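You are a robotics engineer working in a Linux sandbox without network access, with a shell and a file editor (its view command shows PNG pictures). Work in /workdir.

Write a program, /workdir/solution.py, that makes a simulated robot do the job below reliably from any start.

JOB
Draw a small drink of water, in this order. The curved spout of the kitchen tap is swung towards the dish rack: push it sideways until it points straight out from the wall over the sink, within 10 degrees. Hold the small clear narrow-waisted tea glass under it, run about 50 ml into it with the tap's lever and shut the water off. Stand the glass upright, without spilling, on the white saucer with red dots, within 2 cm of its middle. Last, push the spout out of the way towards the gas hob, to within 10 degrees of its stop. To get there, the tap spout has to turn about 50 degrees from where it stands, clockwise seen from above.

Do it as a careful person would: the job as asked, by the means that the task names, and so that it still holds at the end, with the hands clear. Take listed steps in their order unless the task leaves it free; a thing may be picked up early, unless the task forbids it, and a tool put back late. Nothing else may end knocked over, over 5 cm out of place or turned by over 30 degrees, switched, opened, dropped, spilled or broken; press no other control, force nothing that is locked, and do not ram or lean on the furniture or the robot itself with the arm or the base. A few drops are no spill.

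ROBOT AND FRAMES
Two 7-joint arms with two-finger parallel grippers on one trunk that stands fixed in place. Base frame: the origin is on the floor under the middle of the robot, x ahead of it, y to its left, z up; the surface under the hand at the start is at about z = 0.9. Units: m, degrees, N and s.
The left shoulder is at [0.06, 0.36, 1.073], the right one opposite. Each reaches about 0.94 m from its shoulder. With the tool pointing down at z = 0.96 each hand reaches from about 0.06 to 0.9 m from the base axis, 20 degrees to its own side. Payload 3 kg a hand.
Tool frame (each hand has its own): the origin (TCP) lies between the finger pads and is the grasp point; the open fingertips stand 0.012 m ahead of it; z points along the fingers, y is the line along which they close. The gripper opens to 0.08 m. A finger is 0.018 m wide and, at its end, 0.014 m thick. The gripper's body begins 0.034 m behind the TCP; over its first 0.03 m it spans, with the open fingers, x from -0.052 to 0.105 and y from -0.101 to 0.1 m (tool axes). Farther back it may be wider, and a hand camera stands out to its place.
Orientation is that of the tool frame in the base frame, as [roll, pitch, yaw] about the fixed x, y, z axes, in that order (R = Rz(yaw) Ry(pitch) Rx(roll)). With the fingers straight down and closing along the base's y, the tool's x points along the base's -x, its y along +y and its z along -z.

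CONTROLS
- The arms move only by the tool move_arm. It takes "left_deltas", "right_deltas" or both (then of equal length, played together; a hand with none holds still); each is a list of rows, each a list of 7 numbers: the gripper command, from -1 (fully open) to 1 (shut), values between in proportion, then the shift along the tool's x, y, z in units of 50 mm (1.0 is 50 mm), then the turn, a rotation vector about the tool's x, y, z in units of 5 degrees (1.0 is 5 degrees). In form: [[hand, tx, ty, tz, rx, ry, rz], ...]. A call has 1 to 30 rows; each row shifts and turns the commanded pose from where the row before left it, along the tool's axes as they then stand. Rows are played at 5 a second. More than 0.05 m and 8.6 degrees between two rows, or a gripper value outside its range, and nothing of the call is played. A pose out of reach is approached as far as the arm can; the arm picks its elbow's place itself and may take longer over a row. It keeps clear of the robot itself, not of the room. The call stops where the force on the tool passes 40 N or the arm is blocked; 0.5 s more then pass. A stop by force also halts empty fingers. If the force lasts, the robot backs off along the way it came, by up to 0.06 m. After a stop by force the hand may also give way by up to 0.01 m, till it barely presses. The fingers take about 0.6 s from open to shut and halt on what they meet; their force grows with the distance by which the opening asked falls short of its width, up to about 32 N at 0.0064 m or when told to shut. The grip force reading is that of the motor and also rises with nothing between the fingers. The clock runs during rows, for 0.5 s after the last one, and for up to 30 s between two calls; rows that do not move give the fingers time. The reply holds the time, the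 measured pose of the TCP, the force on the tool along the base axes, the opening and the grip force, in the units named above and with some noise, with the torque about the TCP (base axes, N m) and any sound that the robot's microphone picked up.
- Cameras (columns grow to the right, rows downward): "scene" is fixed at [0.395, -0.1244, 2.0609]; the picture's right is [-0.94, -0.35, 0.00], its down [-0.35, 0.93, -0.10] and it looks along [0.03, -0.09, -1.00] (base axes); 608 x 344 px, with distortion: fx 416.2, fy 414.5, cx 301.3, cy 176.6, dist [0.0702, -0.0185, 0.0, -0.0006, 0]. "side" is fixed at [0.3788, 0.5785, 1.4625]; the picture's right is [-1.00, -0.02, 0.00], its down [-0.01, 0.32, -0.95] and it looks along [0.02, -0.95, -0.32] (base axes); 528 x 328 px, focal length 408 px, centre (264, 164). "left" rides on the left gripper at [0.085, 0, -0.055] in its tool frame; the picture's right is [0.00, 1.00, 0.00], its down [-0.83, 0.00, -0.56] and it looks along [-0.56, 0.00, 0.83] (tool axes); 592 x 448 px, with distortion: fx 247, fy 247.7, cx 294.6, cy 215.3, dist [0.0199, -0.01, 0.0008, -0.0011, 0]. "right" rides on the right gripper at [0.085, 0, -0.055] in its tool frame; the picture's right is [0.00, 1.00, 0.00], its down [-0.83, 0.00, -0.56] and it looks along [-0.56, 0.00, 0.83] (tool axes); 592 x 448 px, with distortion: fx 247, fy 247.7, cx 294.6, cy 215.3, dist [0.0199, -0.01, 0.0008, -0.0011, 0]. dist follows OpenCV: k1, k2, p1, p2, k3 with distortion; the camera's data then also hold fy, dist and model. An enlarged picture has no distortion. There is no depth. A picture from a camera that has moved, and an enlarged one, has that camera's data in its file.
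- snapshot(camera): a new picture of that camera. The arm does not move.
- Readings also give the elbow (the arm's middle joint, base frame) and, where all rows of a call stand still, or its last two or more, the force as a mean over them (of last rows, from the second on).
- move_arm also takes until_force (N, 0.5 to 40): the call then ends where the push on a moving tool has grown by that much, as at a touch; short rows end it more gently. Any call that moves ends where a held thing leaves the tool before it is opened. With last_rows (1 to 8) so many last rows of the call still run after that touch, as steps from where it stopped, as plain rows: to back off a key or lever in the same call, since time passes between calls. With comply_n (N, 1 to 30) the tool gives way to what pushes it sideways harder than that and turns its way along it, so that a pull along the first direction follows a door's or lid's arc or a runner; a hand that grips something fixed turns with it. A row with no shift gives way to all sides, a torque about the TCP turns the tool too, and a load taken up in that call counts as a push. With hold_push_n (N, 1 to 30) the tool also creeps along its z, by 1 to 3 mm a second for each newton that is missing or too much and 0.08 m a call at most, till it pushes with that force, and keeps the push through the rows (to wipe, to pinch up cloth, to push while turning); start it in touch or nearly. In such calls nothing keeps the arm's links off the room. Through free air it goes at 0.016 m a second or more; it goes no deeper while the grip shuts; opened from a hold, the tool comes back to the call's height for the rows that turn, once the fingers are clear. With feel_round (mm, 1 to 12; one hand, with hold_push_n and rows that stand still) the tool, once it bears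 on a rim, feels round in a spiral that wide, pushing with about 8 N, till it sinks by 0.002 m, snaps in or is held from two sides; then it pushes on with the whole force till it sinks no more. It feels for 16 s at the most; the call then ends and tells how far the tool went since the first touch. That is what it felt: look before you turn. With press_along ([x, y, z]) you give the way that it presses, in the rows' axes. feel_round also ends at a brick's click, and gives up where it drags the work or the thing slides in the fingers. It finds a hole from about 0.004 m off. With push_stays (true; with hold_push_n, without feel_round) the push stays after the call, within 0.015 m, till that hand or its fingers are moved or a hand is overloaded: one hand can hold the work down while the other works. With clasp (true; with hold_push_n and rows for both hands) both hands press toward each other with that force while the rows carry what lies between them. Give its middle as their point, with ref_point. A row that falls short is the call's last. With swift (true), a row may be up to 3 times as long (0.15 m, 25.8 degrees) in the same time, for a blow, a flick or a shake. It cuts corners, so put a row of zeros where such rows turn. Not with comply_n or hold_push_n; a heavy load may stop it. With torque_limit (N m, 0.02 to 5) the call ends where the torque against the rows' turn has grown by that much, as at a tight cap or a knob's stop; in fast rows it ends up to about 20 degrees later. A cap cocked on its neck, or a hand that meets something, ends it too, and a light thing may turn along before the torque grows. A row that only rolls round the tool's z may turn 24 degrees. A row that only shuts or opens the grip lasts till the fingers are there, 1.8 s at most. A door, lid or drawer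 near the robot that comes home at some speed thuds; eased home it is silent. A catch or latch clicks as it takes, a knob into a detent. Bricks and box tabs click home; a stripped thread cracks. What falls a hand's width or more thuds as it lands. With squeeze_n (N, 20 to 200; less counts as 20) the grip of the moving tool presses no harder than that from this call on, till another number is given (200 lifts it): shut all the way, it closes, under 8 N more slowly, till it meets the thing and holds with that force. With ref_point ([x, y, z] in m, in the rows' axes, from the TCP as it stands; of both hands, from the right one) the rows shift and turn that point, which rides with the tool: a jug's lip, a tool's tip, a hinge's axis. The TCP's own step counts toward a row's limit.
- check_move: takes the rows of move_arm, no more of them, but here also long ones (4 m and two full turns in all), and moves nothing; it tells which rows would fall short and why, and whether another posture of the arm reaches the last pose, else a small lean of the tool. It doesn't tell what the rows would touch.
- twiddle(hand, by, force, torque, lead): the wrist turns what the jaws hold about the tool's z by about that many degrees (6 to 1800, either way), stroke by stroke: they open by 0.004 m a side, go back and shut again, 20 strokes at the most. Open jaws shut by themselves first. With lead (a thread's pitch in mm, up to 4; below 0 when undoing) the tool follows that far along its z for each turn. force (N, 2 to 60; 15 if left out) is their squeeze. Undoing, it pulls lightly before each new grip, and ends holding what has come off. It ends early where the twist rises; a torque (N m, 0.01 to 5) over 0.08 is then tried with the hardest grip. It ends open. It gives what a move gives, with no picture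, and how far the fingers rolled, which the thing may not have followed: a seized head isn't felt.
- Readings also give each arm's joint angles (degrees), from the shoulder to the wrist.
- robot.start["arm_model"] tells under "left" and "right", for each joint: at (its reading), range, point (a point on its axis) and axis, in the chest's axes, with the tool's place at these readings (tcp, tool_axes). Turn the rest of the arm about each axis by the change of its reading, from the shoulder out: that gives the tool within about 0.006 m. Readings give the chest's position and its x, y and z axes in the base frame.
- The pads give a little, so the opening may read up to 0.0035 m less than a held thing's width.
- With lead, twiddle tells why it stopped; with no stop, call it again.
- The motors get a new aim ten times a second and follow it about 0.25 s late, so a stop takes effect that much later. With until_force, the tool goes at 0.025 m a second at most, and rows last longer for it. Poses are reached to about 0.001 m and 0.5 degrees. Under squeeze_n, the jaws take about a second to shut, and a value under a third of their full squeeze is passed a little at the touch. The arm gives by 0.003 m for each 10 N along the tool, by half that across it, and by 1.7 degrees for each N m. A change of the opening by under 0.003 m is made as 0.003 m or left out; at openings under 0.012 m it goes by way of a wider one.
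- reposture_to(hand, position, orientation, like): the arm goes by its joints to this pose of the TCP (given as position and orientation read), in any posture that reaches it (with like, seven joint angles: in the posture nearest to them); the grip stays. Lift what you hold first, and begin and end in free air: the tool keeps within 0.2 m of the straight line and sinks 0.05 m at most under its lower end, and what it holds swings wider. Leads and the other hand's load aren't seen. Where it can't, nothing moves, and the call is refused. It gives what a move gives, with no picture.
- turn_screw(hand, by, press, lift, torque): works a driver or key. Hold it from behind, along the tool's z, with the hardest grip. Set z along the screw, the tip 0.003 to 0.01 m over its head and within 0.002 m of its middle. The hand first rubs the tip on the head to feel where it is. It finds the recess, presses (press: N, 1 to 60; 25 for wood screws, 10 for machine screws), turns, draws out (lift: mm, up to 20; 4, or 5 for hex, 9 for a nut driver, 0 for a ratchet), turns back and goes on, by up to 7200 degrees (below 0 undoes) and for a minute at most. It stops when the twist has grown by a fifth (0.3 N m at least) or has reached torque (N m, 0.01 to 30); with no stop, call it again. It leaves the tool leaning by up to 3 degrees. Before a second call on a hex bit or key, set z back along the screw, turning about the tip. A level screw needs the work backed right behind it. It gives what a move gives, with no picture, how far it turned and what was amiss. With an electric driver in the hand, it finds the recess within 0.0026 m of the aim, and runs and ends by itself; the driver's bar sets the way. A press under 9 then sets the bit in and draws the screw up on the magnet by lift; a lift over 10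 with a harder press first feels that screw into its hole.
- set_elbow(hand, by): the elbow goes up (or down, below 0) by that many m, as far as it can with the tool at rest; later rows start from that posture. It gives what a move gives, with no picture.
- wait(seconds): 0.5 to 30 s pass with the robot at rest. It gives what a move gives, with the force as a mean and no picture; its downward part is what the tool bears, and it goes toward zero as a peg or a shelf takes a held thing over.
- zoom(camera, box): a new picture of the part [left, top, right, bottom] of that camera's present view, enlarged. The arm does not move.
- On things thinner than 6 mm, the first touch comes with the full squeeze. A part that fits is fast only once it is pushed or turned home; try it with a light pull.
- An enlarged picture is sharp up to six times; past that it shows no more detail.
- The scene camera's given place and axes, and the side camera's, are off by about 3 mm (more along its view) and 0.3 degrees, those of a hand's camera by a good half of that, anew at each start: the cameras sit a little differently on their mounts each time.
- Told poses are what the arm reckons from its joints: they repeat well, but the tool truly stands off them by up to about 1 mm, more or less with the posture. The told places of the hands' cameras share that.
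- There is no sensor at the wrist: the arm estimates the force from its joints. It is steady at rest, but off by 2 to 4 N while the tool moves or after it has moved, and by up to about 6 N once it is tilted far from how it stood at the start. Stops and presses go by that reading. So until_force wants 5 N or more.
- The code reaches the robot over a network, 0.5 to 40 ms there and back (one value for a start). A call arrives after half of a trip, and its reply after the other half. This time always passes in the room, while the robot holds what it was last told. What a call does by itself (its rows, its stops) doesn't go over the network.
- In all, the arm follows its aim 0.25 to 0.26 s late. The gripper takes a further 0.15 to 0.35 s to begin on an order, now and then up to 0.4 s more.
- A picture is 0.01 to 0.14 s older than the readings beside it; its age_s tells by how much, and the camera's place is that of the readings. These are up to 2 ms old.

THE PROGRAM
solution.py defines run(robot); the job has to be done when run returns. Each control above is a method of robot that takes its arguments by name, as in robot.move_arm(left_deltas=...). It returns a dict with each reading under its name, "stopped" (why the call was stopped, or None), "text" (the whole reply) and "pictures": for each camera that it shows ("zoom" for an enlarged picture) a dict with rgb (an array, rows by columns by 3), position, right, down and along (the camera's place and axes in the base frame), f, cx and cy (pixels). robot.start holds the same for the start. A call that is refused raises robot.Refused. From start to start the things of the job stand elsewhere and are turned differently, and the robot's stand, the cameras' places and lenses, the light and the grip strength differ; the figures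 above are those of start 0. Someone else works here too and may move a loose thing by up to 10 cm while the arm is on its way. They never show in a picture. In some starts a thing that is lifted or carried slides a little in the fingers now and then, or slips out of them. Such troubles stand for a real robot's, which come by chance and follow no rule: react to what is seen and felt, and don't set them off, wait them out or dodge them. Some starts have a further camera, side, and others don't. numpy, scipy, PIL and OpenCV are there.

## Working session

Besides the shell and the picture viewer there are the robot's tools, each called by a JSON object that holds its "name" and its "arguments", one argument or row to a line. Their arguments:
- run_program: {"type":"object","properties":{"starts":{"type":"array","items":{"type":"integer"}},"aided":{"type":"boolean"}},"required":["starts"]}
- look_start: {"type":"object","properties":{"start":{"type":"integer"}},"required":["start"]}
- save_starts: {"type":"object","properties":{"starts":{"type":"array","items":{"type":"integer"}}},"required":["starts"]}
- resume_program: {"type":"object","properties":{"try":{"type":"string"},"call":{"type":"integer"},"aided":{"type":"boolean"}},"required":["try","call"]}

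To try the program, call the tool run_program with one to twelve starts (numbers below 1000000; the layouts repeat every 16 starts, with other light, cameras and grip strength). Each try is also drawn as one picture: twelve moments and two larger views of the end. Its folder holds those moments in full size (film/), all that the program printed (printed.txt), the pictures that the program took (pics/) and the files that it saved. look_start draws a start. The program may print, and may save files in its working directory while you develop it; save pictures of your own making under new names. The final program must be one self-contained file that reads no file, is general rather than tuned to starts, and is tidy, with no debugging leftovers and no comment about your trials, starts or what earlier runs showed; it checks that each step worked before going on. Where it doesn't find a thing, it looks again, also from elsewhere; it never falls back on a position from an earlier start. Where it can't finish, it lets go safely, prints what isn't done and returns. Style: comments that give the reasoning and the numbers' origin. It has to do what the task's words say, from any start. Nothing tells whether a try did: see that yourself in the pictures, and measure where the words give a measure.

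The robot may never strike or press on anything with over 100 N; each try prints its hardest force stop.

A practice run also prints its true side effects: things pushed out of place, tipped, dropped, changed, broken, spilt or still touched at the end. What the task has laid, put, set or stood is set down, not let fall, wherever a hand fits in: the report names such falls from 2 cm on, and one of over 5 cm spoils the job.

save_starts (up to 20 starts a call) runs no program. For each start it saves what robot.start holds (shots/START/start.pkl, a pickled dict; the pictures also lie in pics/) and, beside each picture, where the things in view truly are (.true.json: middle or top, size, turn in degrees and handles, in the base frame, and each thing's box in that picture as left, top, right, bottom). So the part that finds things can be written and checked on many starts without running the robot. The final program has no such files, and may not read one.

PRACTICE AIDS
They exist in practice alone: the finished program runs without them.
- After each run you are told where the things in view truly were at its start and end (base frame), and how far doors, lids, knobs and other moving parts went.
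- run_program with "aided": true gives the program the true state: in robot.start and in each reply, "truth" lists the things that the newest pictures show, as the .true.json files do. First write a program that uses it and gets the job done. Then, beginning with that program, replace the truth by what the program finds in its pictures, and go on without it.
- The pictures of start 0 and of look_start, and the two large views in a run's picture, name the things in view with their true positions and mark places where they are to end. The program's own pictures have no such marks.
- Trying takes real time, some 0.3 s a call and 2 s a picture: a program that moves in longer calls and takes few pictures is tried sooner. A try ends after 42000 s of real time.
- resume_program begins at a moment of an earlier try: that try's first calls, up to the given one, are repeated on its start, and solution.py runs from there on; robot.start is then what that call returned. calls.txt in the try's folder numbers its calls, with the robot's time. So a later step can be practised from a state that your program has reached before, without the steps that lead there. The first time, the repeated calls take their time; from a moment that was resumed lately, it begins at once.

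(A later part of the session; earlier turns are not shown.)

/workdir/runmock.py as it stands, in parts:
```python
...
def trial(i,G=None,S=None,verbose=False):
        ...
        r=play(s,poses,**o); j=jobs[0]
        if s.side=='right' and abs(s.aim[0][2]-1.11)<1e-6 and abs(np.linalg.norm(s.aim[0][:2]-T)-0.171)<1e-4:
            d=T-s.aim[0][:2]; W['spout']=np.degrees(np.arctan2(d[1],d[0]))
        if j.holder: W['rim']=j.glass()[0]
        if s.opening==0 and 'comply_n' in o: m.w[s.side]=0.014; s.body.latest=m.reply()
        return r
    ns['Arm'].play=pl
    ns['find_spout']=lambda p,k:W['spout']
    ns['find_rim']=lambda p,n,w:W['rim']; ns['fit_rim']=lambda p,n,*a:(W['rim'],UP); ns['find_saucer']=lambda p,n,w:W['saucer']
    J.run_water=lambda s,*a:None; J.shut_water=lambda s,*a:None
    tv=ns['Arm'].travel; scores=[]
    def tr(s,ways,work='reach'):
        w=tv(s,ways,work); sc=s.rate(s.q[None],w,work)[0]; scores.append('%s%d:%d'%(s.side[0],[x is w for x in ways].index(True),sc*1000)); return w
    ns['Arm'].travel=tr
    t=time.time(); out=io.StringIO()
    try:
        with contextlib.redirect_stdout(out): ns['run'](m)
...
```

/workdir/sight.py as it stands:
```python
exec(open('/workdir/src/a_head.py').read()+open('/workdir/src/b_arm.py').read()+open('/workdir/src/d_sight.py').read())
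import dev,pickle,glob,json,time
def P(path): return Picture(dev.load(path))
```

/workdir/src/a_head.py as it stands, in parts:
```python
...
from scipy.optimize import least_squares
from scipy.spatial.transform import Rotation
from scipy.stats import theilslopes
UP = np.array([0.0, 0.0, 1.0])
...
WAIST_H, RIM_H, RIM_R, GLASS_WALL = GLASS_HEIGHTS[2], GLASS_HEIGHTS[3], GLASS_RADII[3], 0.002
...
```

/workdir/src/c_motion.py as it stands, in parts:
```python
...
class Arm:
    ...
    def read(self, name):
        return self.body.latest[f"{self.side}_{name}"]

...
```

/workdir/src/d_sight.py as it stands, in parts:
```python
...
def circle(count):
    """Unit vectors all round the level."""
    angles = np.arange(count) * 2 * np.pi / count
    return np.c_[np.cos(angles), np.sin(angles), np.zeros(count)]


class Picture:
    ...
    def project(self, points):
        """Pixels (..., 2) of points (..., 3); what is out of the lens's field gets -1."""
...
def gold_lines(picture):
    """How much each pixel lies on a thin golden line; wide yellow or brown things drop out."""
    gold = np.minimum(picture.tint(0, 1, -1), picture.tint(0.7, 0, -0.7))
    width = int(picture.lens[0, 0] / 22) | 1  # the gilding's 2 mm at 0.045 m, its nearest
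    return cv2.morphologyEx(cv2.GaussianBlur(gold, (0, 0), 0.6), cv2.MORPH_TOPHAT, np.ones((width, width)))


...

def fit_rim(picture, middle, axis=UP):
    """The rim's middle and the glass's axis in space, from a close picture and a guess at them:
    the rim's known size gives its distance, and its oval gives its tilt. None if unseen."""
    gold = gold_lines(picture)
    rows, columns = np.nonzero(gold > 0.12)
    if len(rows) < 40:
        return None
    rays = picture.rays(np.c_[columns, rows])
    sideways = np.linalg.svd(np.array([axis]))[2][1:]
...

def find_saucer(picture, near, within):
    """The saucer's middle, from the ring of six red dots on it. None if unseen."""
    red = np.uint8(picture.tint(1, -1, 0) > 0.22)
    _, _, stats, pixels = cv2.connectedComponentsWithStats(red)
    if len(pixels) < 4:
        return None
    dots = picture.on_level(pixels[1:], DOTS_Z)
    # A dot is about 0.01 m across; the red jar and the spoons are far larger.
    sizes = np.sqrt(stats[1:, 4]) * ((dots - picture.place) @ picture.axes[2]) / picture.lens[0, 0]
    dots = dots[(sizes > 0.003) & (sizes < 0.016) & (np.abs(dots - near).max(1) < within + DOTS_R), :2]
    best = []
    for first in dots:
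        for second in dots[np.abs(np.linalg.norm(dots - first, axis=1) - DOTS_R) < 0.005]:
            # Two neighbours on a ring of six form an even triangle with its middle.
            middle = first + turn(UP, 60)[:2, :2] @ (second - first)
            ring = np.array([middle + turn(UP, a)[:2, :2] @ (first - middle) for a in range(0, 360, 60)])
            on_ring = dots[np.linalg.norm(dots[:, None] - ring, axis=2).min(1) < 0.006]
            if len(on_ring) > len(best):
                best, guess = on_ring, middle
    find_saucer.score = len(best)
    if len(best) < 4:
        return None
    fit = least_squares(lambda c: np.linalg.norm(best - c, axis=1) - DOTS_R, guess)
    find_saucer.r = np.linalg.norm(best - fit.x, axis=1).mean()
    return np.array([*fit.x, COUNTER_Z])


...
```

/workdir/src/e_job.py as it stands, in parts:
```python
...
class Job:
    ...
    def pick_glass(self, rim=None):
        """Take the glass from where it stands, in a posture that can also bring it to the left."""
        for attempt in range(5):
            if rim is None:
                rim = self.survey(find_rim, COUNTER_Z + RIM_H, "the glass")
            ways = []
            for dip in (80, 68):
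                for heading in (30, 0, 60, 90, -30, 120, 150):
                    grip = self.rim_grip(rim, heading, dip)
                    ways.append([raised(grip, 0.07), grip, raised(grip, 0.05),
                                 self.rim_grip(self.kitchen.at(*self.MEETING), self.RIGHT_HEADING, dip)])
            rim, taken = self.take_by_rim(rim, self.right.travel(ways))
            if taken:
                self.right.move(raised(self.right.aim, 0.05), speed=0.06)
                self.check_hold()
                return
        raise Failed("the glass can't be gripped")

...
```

```bash
cd /workdir && python3 - <<'EOF'
p='src/d_sight.py'; s=open(p).read()
old=s[s.index("def fit_rim("):s.index("def find_saucer(")]
new='''def fit_rim(picture, middle):
    """The rim's middle and the glass's axis in space, from a close picture and a guess at the
    middle: the rim's known size gives its distance, and its oval gives its tilt. None if unseen."""
    pixels = np.argwhere(gold_lines(picture) > 0.12)[:, ::-1]
    if len(pixels) < 40:
        return None
    gold, ring = KDTree(pixels), RIM_R * circle(600)

    def lean(x):
        return Rotation.from_rotvec([*x[3:] / RIM_R, 0])

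    def outline(x):
        return picture.project(middle + x[:3] + lean(x).apply(ring))

    def misses(x, close):
        """From the gold to the outline and back, which also holds when the rim is seen edge-on."""
        line = outline(x)
        return np.r_[KDTree(line).query(close)[0], gold.query(line[::6])[0]]

    x = np.zeros(5)
    pixels_per_m = picture.lens[0, 0] / ((middle - picture.place) @ picture.axes[2])
    for gate in np.array([0.012, 0.005, 0.002]) * pixels_per_m:
        close = pixels[KDTree(outline(x)).query(pixels)[0] < gate]
        if len(close) < 40:
            return None
        x = least_squares(misses, x, args=(close,), loss="soft_l1", f_scale=gate / 4, x_scale=0.002,
                          ftol=1e-4, max_nfev=20).x
    fit_rim.score = (gold.query(outline(x))[0] < 2).mean()
    return (middle + x[:3], lean(x).apply(UP)) if fit_rim.score > 0.6 else None


'''
open('/tmp/old_fit.py','w').write(old.replace('fit_rim','old_fit'))
s=s.replace(old,new); open(p,'w').write(s)
p='src/a_head.py'; s=open(p).read()
s=s.replace("from scipy.spatial.transform","from scipy.spatial import KDTree\nfrom scipy.spatial.transform"); open(p,'w').write(s)
EOF
cat > t21.py <<'EOF'
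exec(open('sight.py').read()); exec(open('/tmp/old_fit.py').read())
rng=np.random.default_rng(0)
for run,c,lo,hi in (('016_start1',[0.172,-0.565,0.9855],0,999),('016_start2',[0.343,-0.512,0.9855],0,999),('016_start0',[0.412,-0.153,1.040],105,999),('015_start0',[0.407,-0.568,0.9855],20,33)):
    c=np.array(c); print(run)
    for f in sorted(glob.glob(f'runs/{run}/pics/*_right.png'))[-60:]:
        n=int(f.split('/')[-1][:3]); 
        if not lo<=n<=hi: continue
        p=P(f); d=np.linalg.norm(p.place-c)
        if d>0.2: continue
        el=np.degrees(np.arcsin((p.place-c)[2]/d)); out=[]
        for k in range(3):
            g=c+(rng.normal(0,0.003,3) if k else 0); t=time.time(); r=fit_rim(p,g); t=time.time()-t
            out.append('None' if r is None else '%s %.1f s%.2f'%(((r[0]-c)*1000).round(1),np.degrees(np.arccos(r[1][2])),fit_rim.score))
        r=old_fit(p,c)
        print(n,'d %.3f el %.0f t %.2f'%(d,el,t),' | '.join(out),'|| old',r and ((r[0]-c)*1000).round(1))
EOF
python3 t21.py
```

```text
016_start1
33 d 0.128 el 38 t 0.06 [-1.  -0.4 -0.8] 0.7 s0.92 | [-1.  -0.4 -0.8] 0.7 s0.92 | [-1.  -0.4 -0.8] 0.7 s0.92 || old [-0.8 -0.5 -0.6]
35 d 0.107 el 21 t 0.06 [-0.6 -0.9 -0.4] 0.3 s0.96 | [-0.6 -0.9 -0.4] 0.3 s0.96 | [-0.6 -0.9 -0.4] 0.3 s0.96 || old [-0.1 -1.1 -0.2]
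37 d 0.100 el 4 t 0.07 [-1.7 -0.2  0. ] 0.7 s0.86 | [-1.9 -0.7  0. ] 0.6 s0.84 | [-1.9 -1.3  0. ] 0.6 s0.81 || old None
52 d 0.127 el 38 t 0.05 [-1.2 -0.3 -0.7] 0.7 s0.96 | [-1.2 -0.3 -0.7] 0.7 s0.96 | [-1.2 -0.3 -0.7] 0.7 s0.96 || old [-1.  -0.4 -0.5]
54 d 0.106 el 22 t 0.05 [-0.6 -0.9 -0.4] 0.3 s0.94 | [-0.5 -0.9 -0.4] 0.3 s0.94 | [-0.6 -0.9 -0.4] 0.3 s0.94 || old [-0.3 -1.1 -0.2]
57 d 0.100 el 4 t 0.21 [-0.8 -0.5  0.2] 0.6 s0.82 | [-0.9 -1.3  0.2] 0.5 s0.80 | [-0.9 -0.5  0.2] 0.6 s0.83 || old None
71 d 0.129 el 38 t 0.05 [-1.1 -0.4 -0.9] 0.9 s0.93 | [-1.1 -0.4 -0.9] 0.9 s0.93 | [-1.1 -0.4 -0.9] 0.9 s0.93 || old [-0.9 -0.5 -0.7]
74 d 0.107 el 22 t 0.08 [-0.8 -1.   0. ] 0.3 s0.92 | [-0.8 -1.   0. ] 0.3 s0.92 | [-0.8 -1.   0. ] 0.3 s0.92 || old [-0.4 -1.3  0.2]
76 d 0.101 el 5 t 0.10 [-0.9 -0.3  0.1] 0.7 s0.81 | [-0.9 -0.3  0.1] 0.7 s0.81 | [-1.3 -1.3  0.1] 0.5 s0.82 || old None
90 d 0.128 el 38 t 0.06 [-1.  -0.4 -0.9] 0.8 s0.96 | [-1.  -0.4 -0.9] 0.8 s0.96 | [-1.  -0.4 -0.9] 0.8 s0.96 || old [-0.8 -0.5 -0.7]
93 d 0.106 el 22 t 0.06 [-0.4 -1.  -0.5] 0.3 s0.93 | [-0.4 -1.  -0.5] 0.3 s0.93 | [-0.5 -1.  -0.5] 0.3 s0.93 || old [-0.1 -1.2 -0.3]
95 d 0.101 el 5 t 0.08 [-1.5 -0.4  0. ] 0.7 s0.85 | [-1.4 -0.1  0. ] 0.7 s0.83 | [-1.6 -1.5  0.1] 0.6 s0.82 || old None
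109 d 0.128 el 38 t 0.05 [-1.  -0.4 -0.8] 0.8 s0.94 | [-1.  -0.4 -0.8] 0.8 s0.94 | [-1.  -0.4 -0.8] 0.8 s0.94 || old [-0.8 -0.5 -0.7]
112 d 0.107 el 21 t 0.06 [-0.7 -1.1 -0.2] 0.2 s0.97 | [-0.8 -1.1 -0.2] 0.2 s0.97 | [-0.8 -1.1 -0.2] 0.2 s0.97 || old [-0.3 -1.3  0. ]
114 d 0.100 el 5 t 0.10 [-1.6 -0.3 -0. ] 0.7 s0.85 | [-1.8  0.2 -0.1] 0.8 s0.85 | [-1.7 -1.1  0. ] 0.6 s0.81 || old None
016_start2
34 d 0.125 el 39 t 0.04 [-0.8  0.4 -0.3] 0.5 s0.83 | [-0.8  0.4 -0.3] 0.5 s0.83 | [-0.8  0.4 -0.3] 0.5 s0.83 || old [-0.8  0.3 -0.2]
36 d 0.106 el 22 t 0.08 [-0.6  0.4 -0.1] 0.6 s0.95 | [-0.6  0.5 -0.1] 0.6 s0.95 | [-0.6  0.4 -0.1] 0.6 s0.95 || old [-0.3  0.1  0.1]
38 d 0.099 el 5 t 0.09 [ 0.2 -3.   0.4] 0.5 s0.73 | [-0.5 -3.7  0.4] 0.7 s0.77 | [-0.4 -5.   0.5] 0.7 s0.77 || old None
50 d 0.124 el 39 t 0.05 [-1.   0.8 -0.7] 0.7 s0.94 | [-1.   0.8 -0.7] 0.7 s0.94 | [-1.   0.7 -0.7] 0.6 s0.94 || old [-0.8  0.6 -0.6]
53 d 0.106 el 22 t 0.06 [-0.4  0.   0.3] 0.6 s0.95 | [-0.4  0.1  0.3] 0.6 s0.95 | [-0.4  0.1  0.3] 0.6 s0.95 || old [-0.2 -0.2  0.4]
55 d 0.100 el 5 t 0.16 [-1.5  2.3 -0.1] 0.7 s0.82 | [-1.1  2.6 -0.1] 0.7 s0.84 | [-1.7  2.2 -0.1] 0.7 s0.83 || old None
67 d 0.124 el 39 t 0.05 [-0.8  0.7 -0.7] 0.7 s0.90 | [-0.8  0.8 -0.7] 0.7 s0.90 | [-0.8  0.8 -0.7] 0.7 s0.90 || old [-0.7  0.6 -0.6]
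70 d 0.105 el 21 t 0.07 [-0.5  0.4 -0.3] 0.6 s0.90 | [-0.5  0.4 -0.3] 0.6 s0.90 | [-0.5  0.4 -0.3] 0.6 s0.90 || old [-0.3  0.1 -0.2]
72 d 0.099 el 4 t 0.21 [-1.3  3.1 -0.1] 0.7 s0.79 | [-2.7  2.9 -0.1] 0.7 s0.77 | None || old None
84 d 0.124 el 39 t 0.05 [-1.   1.  -0.9] 0.9 s0.92 | [-1.   1.  -0.9] 0.9 s0.92 | [-1.   1.  -0.9] 0.8 s0.92 || old [-0.9  0.8 -0.6]
87 d 0.106 el 21 t 0.05 [-0.5 -0.   0.1] 0.6 s0.92 | [-0.5 -0.   0.1] 0.6 s0.92 | [-0.5 -0.   0.1] 0.6 s0.92 || old [-0.2 -0.4  0.3]
89 d 0.100 el 4 t 0.09 [-1.9  3.5 -0. ] 0.7 s0.81 | [-2.   3.6 -0.1] 0.7 s0.81 | [ 0.1 -6.9  0.7] 0.5 s0.68 || old None
101 d 0.125 el 39 t 0.05 [-0.8  0.7 -0.7] 0.6 s0.93 | [-0.8  0.7 -0.7] 0.6 s0.93 | [-0.8  0.7 -0.7] 0.7 s0.93 || old [-0.7  0.5 -0.5]
104 d 0.106 el 22 t 0.07 [-0.6  0.3  0.1] 0.6 s0.92 | [-0.6  0.3  0.1] 0.6 s0.92 | [-0.6  0.2  0.1] 0.6 s0.92 || old [-0.4 -0.   0.2]
106 d 0.099 el 5 t 0.19 [-1.3  2.5 -0. ] 0.6 s0.85 | [-1.5  2.4 -1.4] 10.8 s0.87 | None || old None
016_start0
113 d 0.115 el 34 t 0.05 [-1.5  5.  -3.8] 0.3 s0.95 | [-1.5  5.  -3.8] 0.3 s0.95 | [-1.5  4.9 -3.8] 0.3 s0.95 || old [-1.5  4.7 -3.6]
116 d 0.102 el 21 t 0.09 [-1.1  4.9 -3.4] 0.4 s0.95 | [-1.1  4.8 -3.4] 0.4 s0.95 | [-1.1  4.9 -3.4] 0.4 s0.95 || old [-1.1  4.4 -3.2]
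118 d 0.095 el 3 t 0.33 [-0.3  4.9 -3.1] 0.2 s0.77 | [-0.3  4.9 -3.1] 0.2 s0.77 | [-0.3  4.8 -3.1] 0.2 s0.77 || old None
124 d 0.116 el 34 t 0.11 [-1.3  5.  -3.5] 0.4 s0.94 | [-1.3  5.  -3.5] 0.4 s0.94 | [-1.3  5.  -3.5] 0.4 s0.94 || old [-1.3  4.9 -3.4]
126 d 0.102 el 21 t 0.12 [-1.3  4.9 -3.5] 0.4 s0.94 | [-1.3  4.9 -3.5] 0.4 s0.94 | [-1.3  4.9 -3.5] 0.4 s0.94 || old [-1.4  4.5 -3.3]
128 d 0.096 el 3 t 0.10 [-0.3  5.6 -3.2] 0.1 s0.78 | [-0.5  5.6 -3.2] 0.1 s0.77 | [-0.5  5.4 -3.2] 0.1 s0.77 || old None
134 d 0.114 el 34 t 0.06 [-1.3  5.  -3.8] 0.4 s0.90 | [-1.3  5.  -3.8] 0.4 s0.90 | [-1.3  5.  -3.8] 0.4 s0.90 || old [-1.3  4.8 -3.6]
136 d 0.102 el 20 t 0.06 [-1.1  4.7 -3.3] 0.4 s0.96 | [-1.1  4.8 -3.3] 0.4 s0.96 | [-1.1  4.7 -3.3] 0.4 s0.96 || old [-1.1  4.2 -3.1]
138 d 0.096 el 3 t 0.09 [-0.5  5.9 -3.2] 0.1 s0.79 | [-1.   4.5 -3.1] 0.2 s0.76 | [-1.4  5.4 -4.2] 9.2 s0.82 || old None
015_start0
30 d 0.137 el 46 t 0.05 [ 3.9  2.5 -4.1] 0.7 s0.90 | [ 3.8  2.5 -4.1] 0.7 s0.90 | [ 3.8  2.5 -4.1] 0.7 s0.90 || old [ 3.7  2.5 -4. ]
32 d 0.106 el 32 t 0.05 [ 3.7  2.4 -3.5] 0.2 s0.92 | [ 3.7  2.4 -3.5] 0.3 s0.92 | [ 3.7  2.4 -3.5] 0.3 s0.92 || old [ 3.2  2.4 -3.2]
```

```bash
cd /workdir && sed -i 's/for dip in (80, 68):/for dip in (80, 74):/' src/e_job.py && sed -i 's/lambda p,n,\*a:(W/lambda p,n:(W/' runmock.py && (OMP_NUM_THREADS=1 python3 runmock.py 0 1 2 3 4 5 6 7 & OMP_NUM_THREADS=1 python3 runmock.py 8 9 10 11 12 13 14 15; wait); grep -n "pass_to_right" -A40 runs/016_start0/printed.txt | cut -c1-200 | head -40
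```

```text
8 None None ok  cpu 6.1 t 130 calls 80 l1:33 r2:34 r0:36 r3:33 l0:13 r0:25 r0:36 r9:33 l1:33 r4:34
0 None None ok  cpu 6.7 t 125 calls 75 l0:25 r3:33 r0:34 r1:32 l0:13 r0:25 r0:34 r9:10 l0:24 r4:34
9 None None ok  cpu 7.6 t 135 calls 81 l1:27 r3:32 r2:35 r4:33 l0:13 r0:25 r2:35 r9:31 l1:27 r4:33
1 None None ok  cpu 7.7 t 140 calls 83 l0:24 r3:33 r2:35 r13:13 l0:13 r0:25 r0:35 r4:28 l0:24 r4:33
10 None None ok  cpu 6.5 t 132 calls 79 l1:33 r2:34 r0:35 r0:33 l0:13 r0:25 r0:35 r8:33 l1:33 r4:34
2 None None ok  cpu 6.4 t 128 calls 78 l0:25 r3:33 r0:34 r12:33 l0:13 r0:25 r0:34 r9:27 l0:24 r4:34
3 None None ok  cpu 7.2 t 127 calls 77 l1:34 r4:34 r0:36 r3:33 l0:13 r0:25 r0:36 r5:35 l1:34 r4:34
11 None None ok  cpu 8.3 t 133 calls 80 l0:24 r3:33 r2:35 r0:22 l0:13 r0:25 r2:35 r9:33 l0:25 r4:33
4 None None ok  cpu 6.9 t 134 calls 81 l0:24 r3:33 r2:35 r5:28 l0:13 r0:25 r0:35 r4:28 l0:24 r4:33
12 None None ok  cpu 8.3 t 129 calls 77 l1:35 r4:34 r0:36 r1:35 l0:13 r0:25 r0:36 r9:35 l1:35 r4:34
5 None None ok  cpu 7.3 t 136 calls 81 l2:33 r3:33 r0:34 r0:33 l0:13 r0:25 r0:34 r9:33 l2:33 r4:34
13 None None ok  cpu 8.0 t 128 calls 77 l1:34 r4:34 r0:36 r0:34 l0:13 r0:25 r0:36 r5:34 l1:34 r4:34
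6 None None ok  cpu 8.3 t 132 calls 80 l2:33 r2:34 r0:35 r6:32 l0:13 r0:25 r0:35 r5:33 l2:33 r4:34
14 None None ok  cpu 7.4 t 128 calls 77 l2:35 r4:34 r0:36 r1:33 l0:13 r0:25 r0:36 r9:33 l1:35 r4:34
7 None None ok  cpu 6.3 t 133 calls 81 l1:33 r2:34 r0:35 r5:33 l0:13 r0:25 r0:35 r9:28 l1:33 r4:34
15 None None ok  cpu 6.0 t 135 calls 82 l0:25 r3:33 r2:35 r13:17 l0:13 r0:25 r0:35 r7:31 l0:24 r4:33
86:== pass_to_right
87-#80 106.8 repo r [0.2722, -0.0926, 1.0232] F [-0.8, -1.0, -0.7] w 0.0398 0.0 q [-92, 31, 129, 149, 11, 71, 8] dq 4.1 ([0.519, -0.102, 0.985], 1)  
88-#81 108.6 repo r [0.072, -0.1256, 1.0892] F [-1.5, -0.7, -0.8] w 0.0398 0.1 q [-61, 20, 126, 141, 21, 117, -2] dq 3.4 ([0.519, -0.102, 0.985], 1)  
89-#82 110.5 repo r [0.0073, -0.1731, 1.232] F [-2.9, 1.0, 1.8] w 0.0398 0.0 q [-19, 14, 113, 134, 28, 161, -5] dq 0.3 ([0.519, -0.102, 0.985], 1)  
90-#83 112.1 repo r [0.1341, -0.1562, 1.0976] F [-2.4, 0.6, 3.0] w 0.0398 0.0 q [-38, -14, 82, 138, 26, 140, -25] dq 0.2 ([0.519, -0.102, 0.985], 1)  
91-#84 113.8 repo r [0.2774, -0.3058, 1.0748] F [-1.0, 0.7, 0.0] w 0.0398 0.1 q [-54, -38, 49, 143, 22, 118, -42] dq 3.8 ([0.519, -0.103, 0.985], 1)  
92-#85 115.4 repo r [0.2482, -0.4985, 1.1901] F [-0.3, 0.9, 0.2] w 0.0398 0.1 q [-72, -66, 20, 147, 18, 97, -61] dq 4.9 ([0.519, -0.102, 0.985], 1)  
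93-#86 116.2 move r [0.2486, -0.4982, 1.1902] F [0.3, 0.2, -0.1] w 0.0398 0.1 q [-72, -66, 20, 148, 18, 97, -61]  ([0.519, -0.102, 0.985], 1)  
94-   find_saucer (array([ 0.2894, -0.3249,  0.9   ]), 'err', array([ 1.4,  1.1, -0. ])) score 6
95-#88 120.4 move l [0.4132, -0.149, 1.0004] F [-1.8, 1.9, -4.6] w 0.0384 32.4 q [20, 14, 26, 129, 115, 54, -150]  ([0.412, -0.153, 0.997], 1)  
96-#89 122.7 repo r [0.3283, -0.4047, 1.1972] F [-1.9, -1.2, -0.8] w 0.0398 0.1 q [-62, -75, 31, 147, 29, 92, -69] dq 9.3 ([0.412, -0.153, 0.998], 1)  
97-#90 124.0 repo r [0.3817, -0.2718, 1.1458] F [-2.6, 0.4, 0.7] w 0.0398 0.0 q [-59, -77, 43, 146, 52, 100, -87] dq 5.1 ([0.412, -0.153, 0.997], 1)  
98-#91 125.3 repo r [0.4099, -0.1489, 1.085] F [-1.7, 0.6, -0.3] w 0.0398 0.0 q [-62, -82, 56, 144, 78, 111, -110] dq 5.7 ([0.412, -0.153, 0.997], 1)  
99-#92 126.1 move r [0.41, -0.149, 1.0849] F [-1.3, 0.1, -0.3] w 0.0398 0.1 q [-62, -82, 56, 144, 78, 111, -110]  ([0.412, -0.153, 0.998], 1)  
100-#93 127.4 move r [0.4101, -0.1491, 1.0849] F [-1.5, 0.3, -0.4] w 0.0796 0.1 q [-62, -82, 56, 144, 78, 111, -110]  ([0.412, -0.153, 0.998], 1)  
101-   find_rim (array([ 0.4107, -0.148 ,  1.036 ]), 'err', array([-1.3,  5. , -4.5])) score 0.8277809
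102-   fit_rim ((array([ 0.4105, -0.1483,  1.0364]), 'err', array([-1.5,  4.7, -4.1])), 'tilt 0.4', 1) score 0.9166666666666666
103-#95 129.4 move r [0.4105, -0.1485, 1.0575] F [-1.1, -0.1, 0.3] w 0.0796 0.1 q [-61, -83, 60, 146, 82, 109, -110]  ([0.412, -0.153, 0.998], 1)  
104-   find_rim (array([ 0.4113, -0.1475,  1.0364]), 'err', array([-0.7,  5.5, -4.1])) score 0.83187866
105-   fit_rim ((array([ 0.4109, -0.1486,  1.0368]), 'err', array([-1.1,  4.4, -3.7])), 'tilt 0.6', 1) score 0.9166666666666666
106-#97 131.4 move r [0.4108, -0.1482, 1.0256] F [-2.9, -2.1, 0.9] w 0.0796 0.0 q [-57, -80, 64, 149, 83, 103, -111]  ([0.412, -0.153, 0.998], 1)  
107-   find_rim (array([ 0.4097, -0.1398,  1.0368]), 'err', array([-2.3, 13.2, -2.7])) score 0.29097348
108-   fit_rim None score 0.125
109-#99 133.3 move r [0.4107, -0.1484, 1.0847] F [-1.8, -0.8, -2.6] w 0.0796 0.0 q [-59, -78, 56, 144, 77, 107, -109]  ([0.412, -0.153, 0.997], 1)  
110-#100 135.0 repo r [0.4106, -0.1485, 1.0845] F [-0.8, -0.9, -2.2] w 0.0796 0.1 q [-61, -81, 56, 144, 78, 110, -110] dq 6.0 ([0.412, -0.153, 0.998], 1)  
111-#101 135.7 move r [0.4091, -0.1493, 1.0856] F [-0.9, -1.7, -1.5] w 0.0796 0.1 q [-61, -81, 56, 144, 78, 110, -110]  ([0.412, -0.153, 0.997], 1)  
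112-#102 136.7 move r [0.4092, -0.1493, 1.0856] F [-0.8, -1.8, -1.4] w 0.0796 0.1 q [-61, -81, 56, 144, 78, 110, -110]  ([0.412, -0.153, 0.998], 1)  
113-   find_rim (array([ 0.4107, -0.147 ,  1.036 ]), 'err', array([-1.3,  6. , -4.5])) score 0.8210114
114-   fit_rim ((array([ 0.4107, -0.1481,  1.0366]), 'err', array([-1.3,  4.9, -3.9])), 'tilt 0.4', 1) score 0.9166666666666666
115-#104 138.6 move r [0.4105, -0.1489, 1.0584] F [-3.2, 0.2, -0.9] w 0.0796 0.1 q [-60, -82, 60, 146, 80, 108, -111]  ([0.412, -0.153, 0.997], 1)  
116-   find_rim (array([ 0.4105, -0.1483,  1.0366]), 'err', array([-1.5,  4.7, -3.9])) score 0.8196821
117-   fit_rim ((array([ 0.4106, -0.1485,  1.0367]), 'err', array([-1.4,  4.5, -3.8])), 'tilt 0.6', 1) score 0.8958333333333334
118-#106 140.7 move r [0.4101, -0.1487, 1.0263] F [-2.2, -1.2, 0.5] w 0.0796 0.1 q [-59, -83, 64, 149, 84, 106, -112]  ([0.412, -0.153, 0.998], 1)  
119-   find_rim (array([ 0.4104, -0.1397,  1.0367]), 'err', array([-1.6, 13.3, -3.8])) score 0.29801494
120-   fit_rim None score 0.125
121-#108 142.6 move r [0.41, -0.1487, 1.0854] F [-1.2, 1.6, -1.4] w 0.0796 0.0 q [-61, -81, 56, 144, 78, 110, -110]  ([0.412, -0.153, 0.998], 1)  
122-#109 144.3 repo r [0.4101, -0.1486, 1.0853] F [-1.7, 1.3, -0.8] w 0.0796 0.0 q [-62, -81, 56, 144, 78, 111, -110] dq 6.1 ([0.412, -0.153, 0.997], 1)  
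123-#110 145.1 move r [0.41, -0.1487, 1.0843] F [-1.7, 1.2, -0.4] w 0.0796 0.0 q [-61, -81, 56, 144, 78, 110, -110]  ([0.412, -0.153, 0.997], 1)  
124-#111 146.0 move r [0.41, -0.1487, 1.0844] F [-1.5, 1.2, -0.3] w 0.0796 0.1 q [-61, -81, 56, 144, 78, 110, -110]  ([0.412, -0.153, 0.998], 1)  
125-   find_rim (array([ 0.4107, -0.148 ,  1.036 ]), 'err', array([-1.3,  5. , -4.5])) score 0.8189483
```

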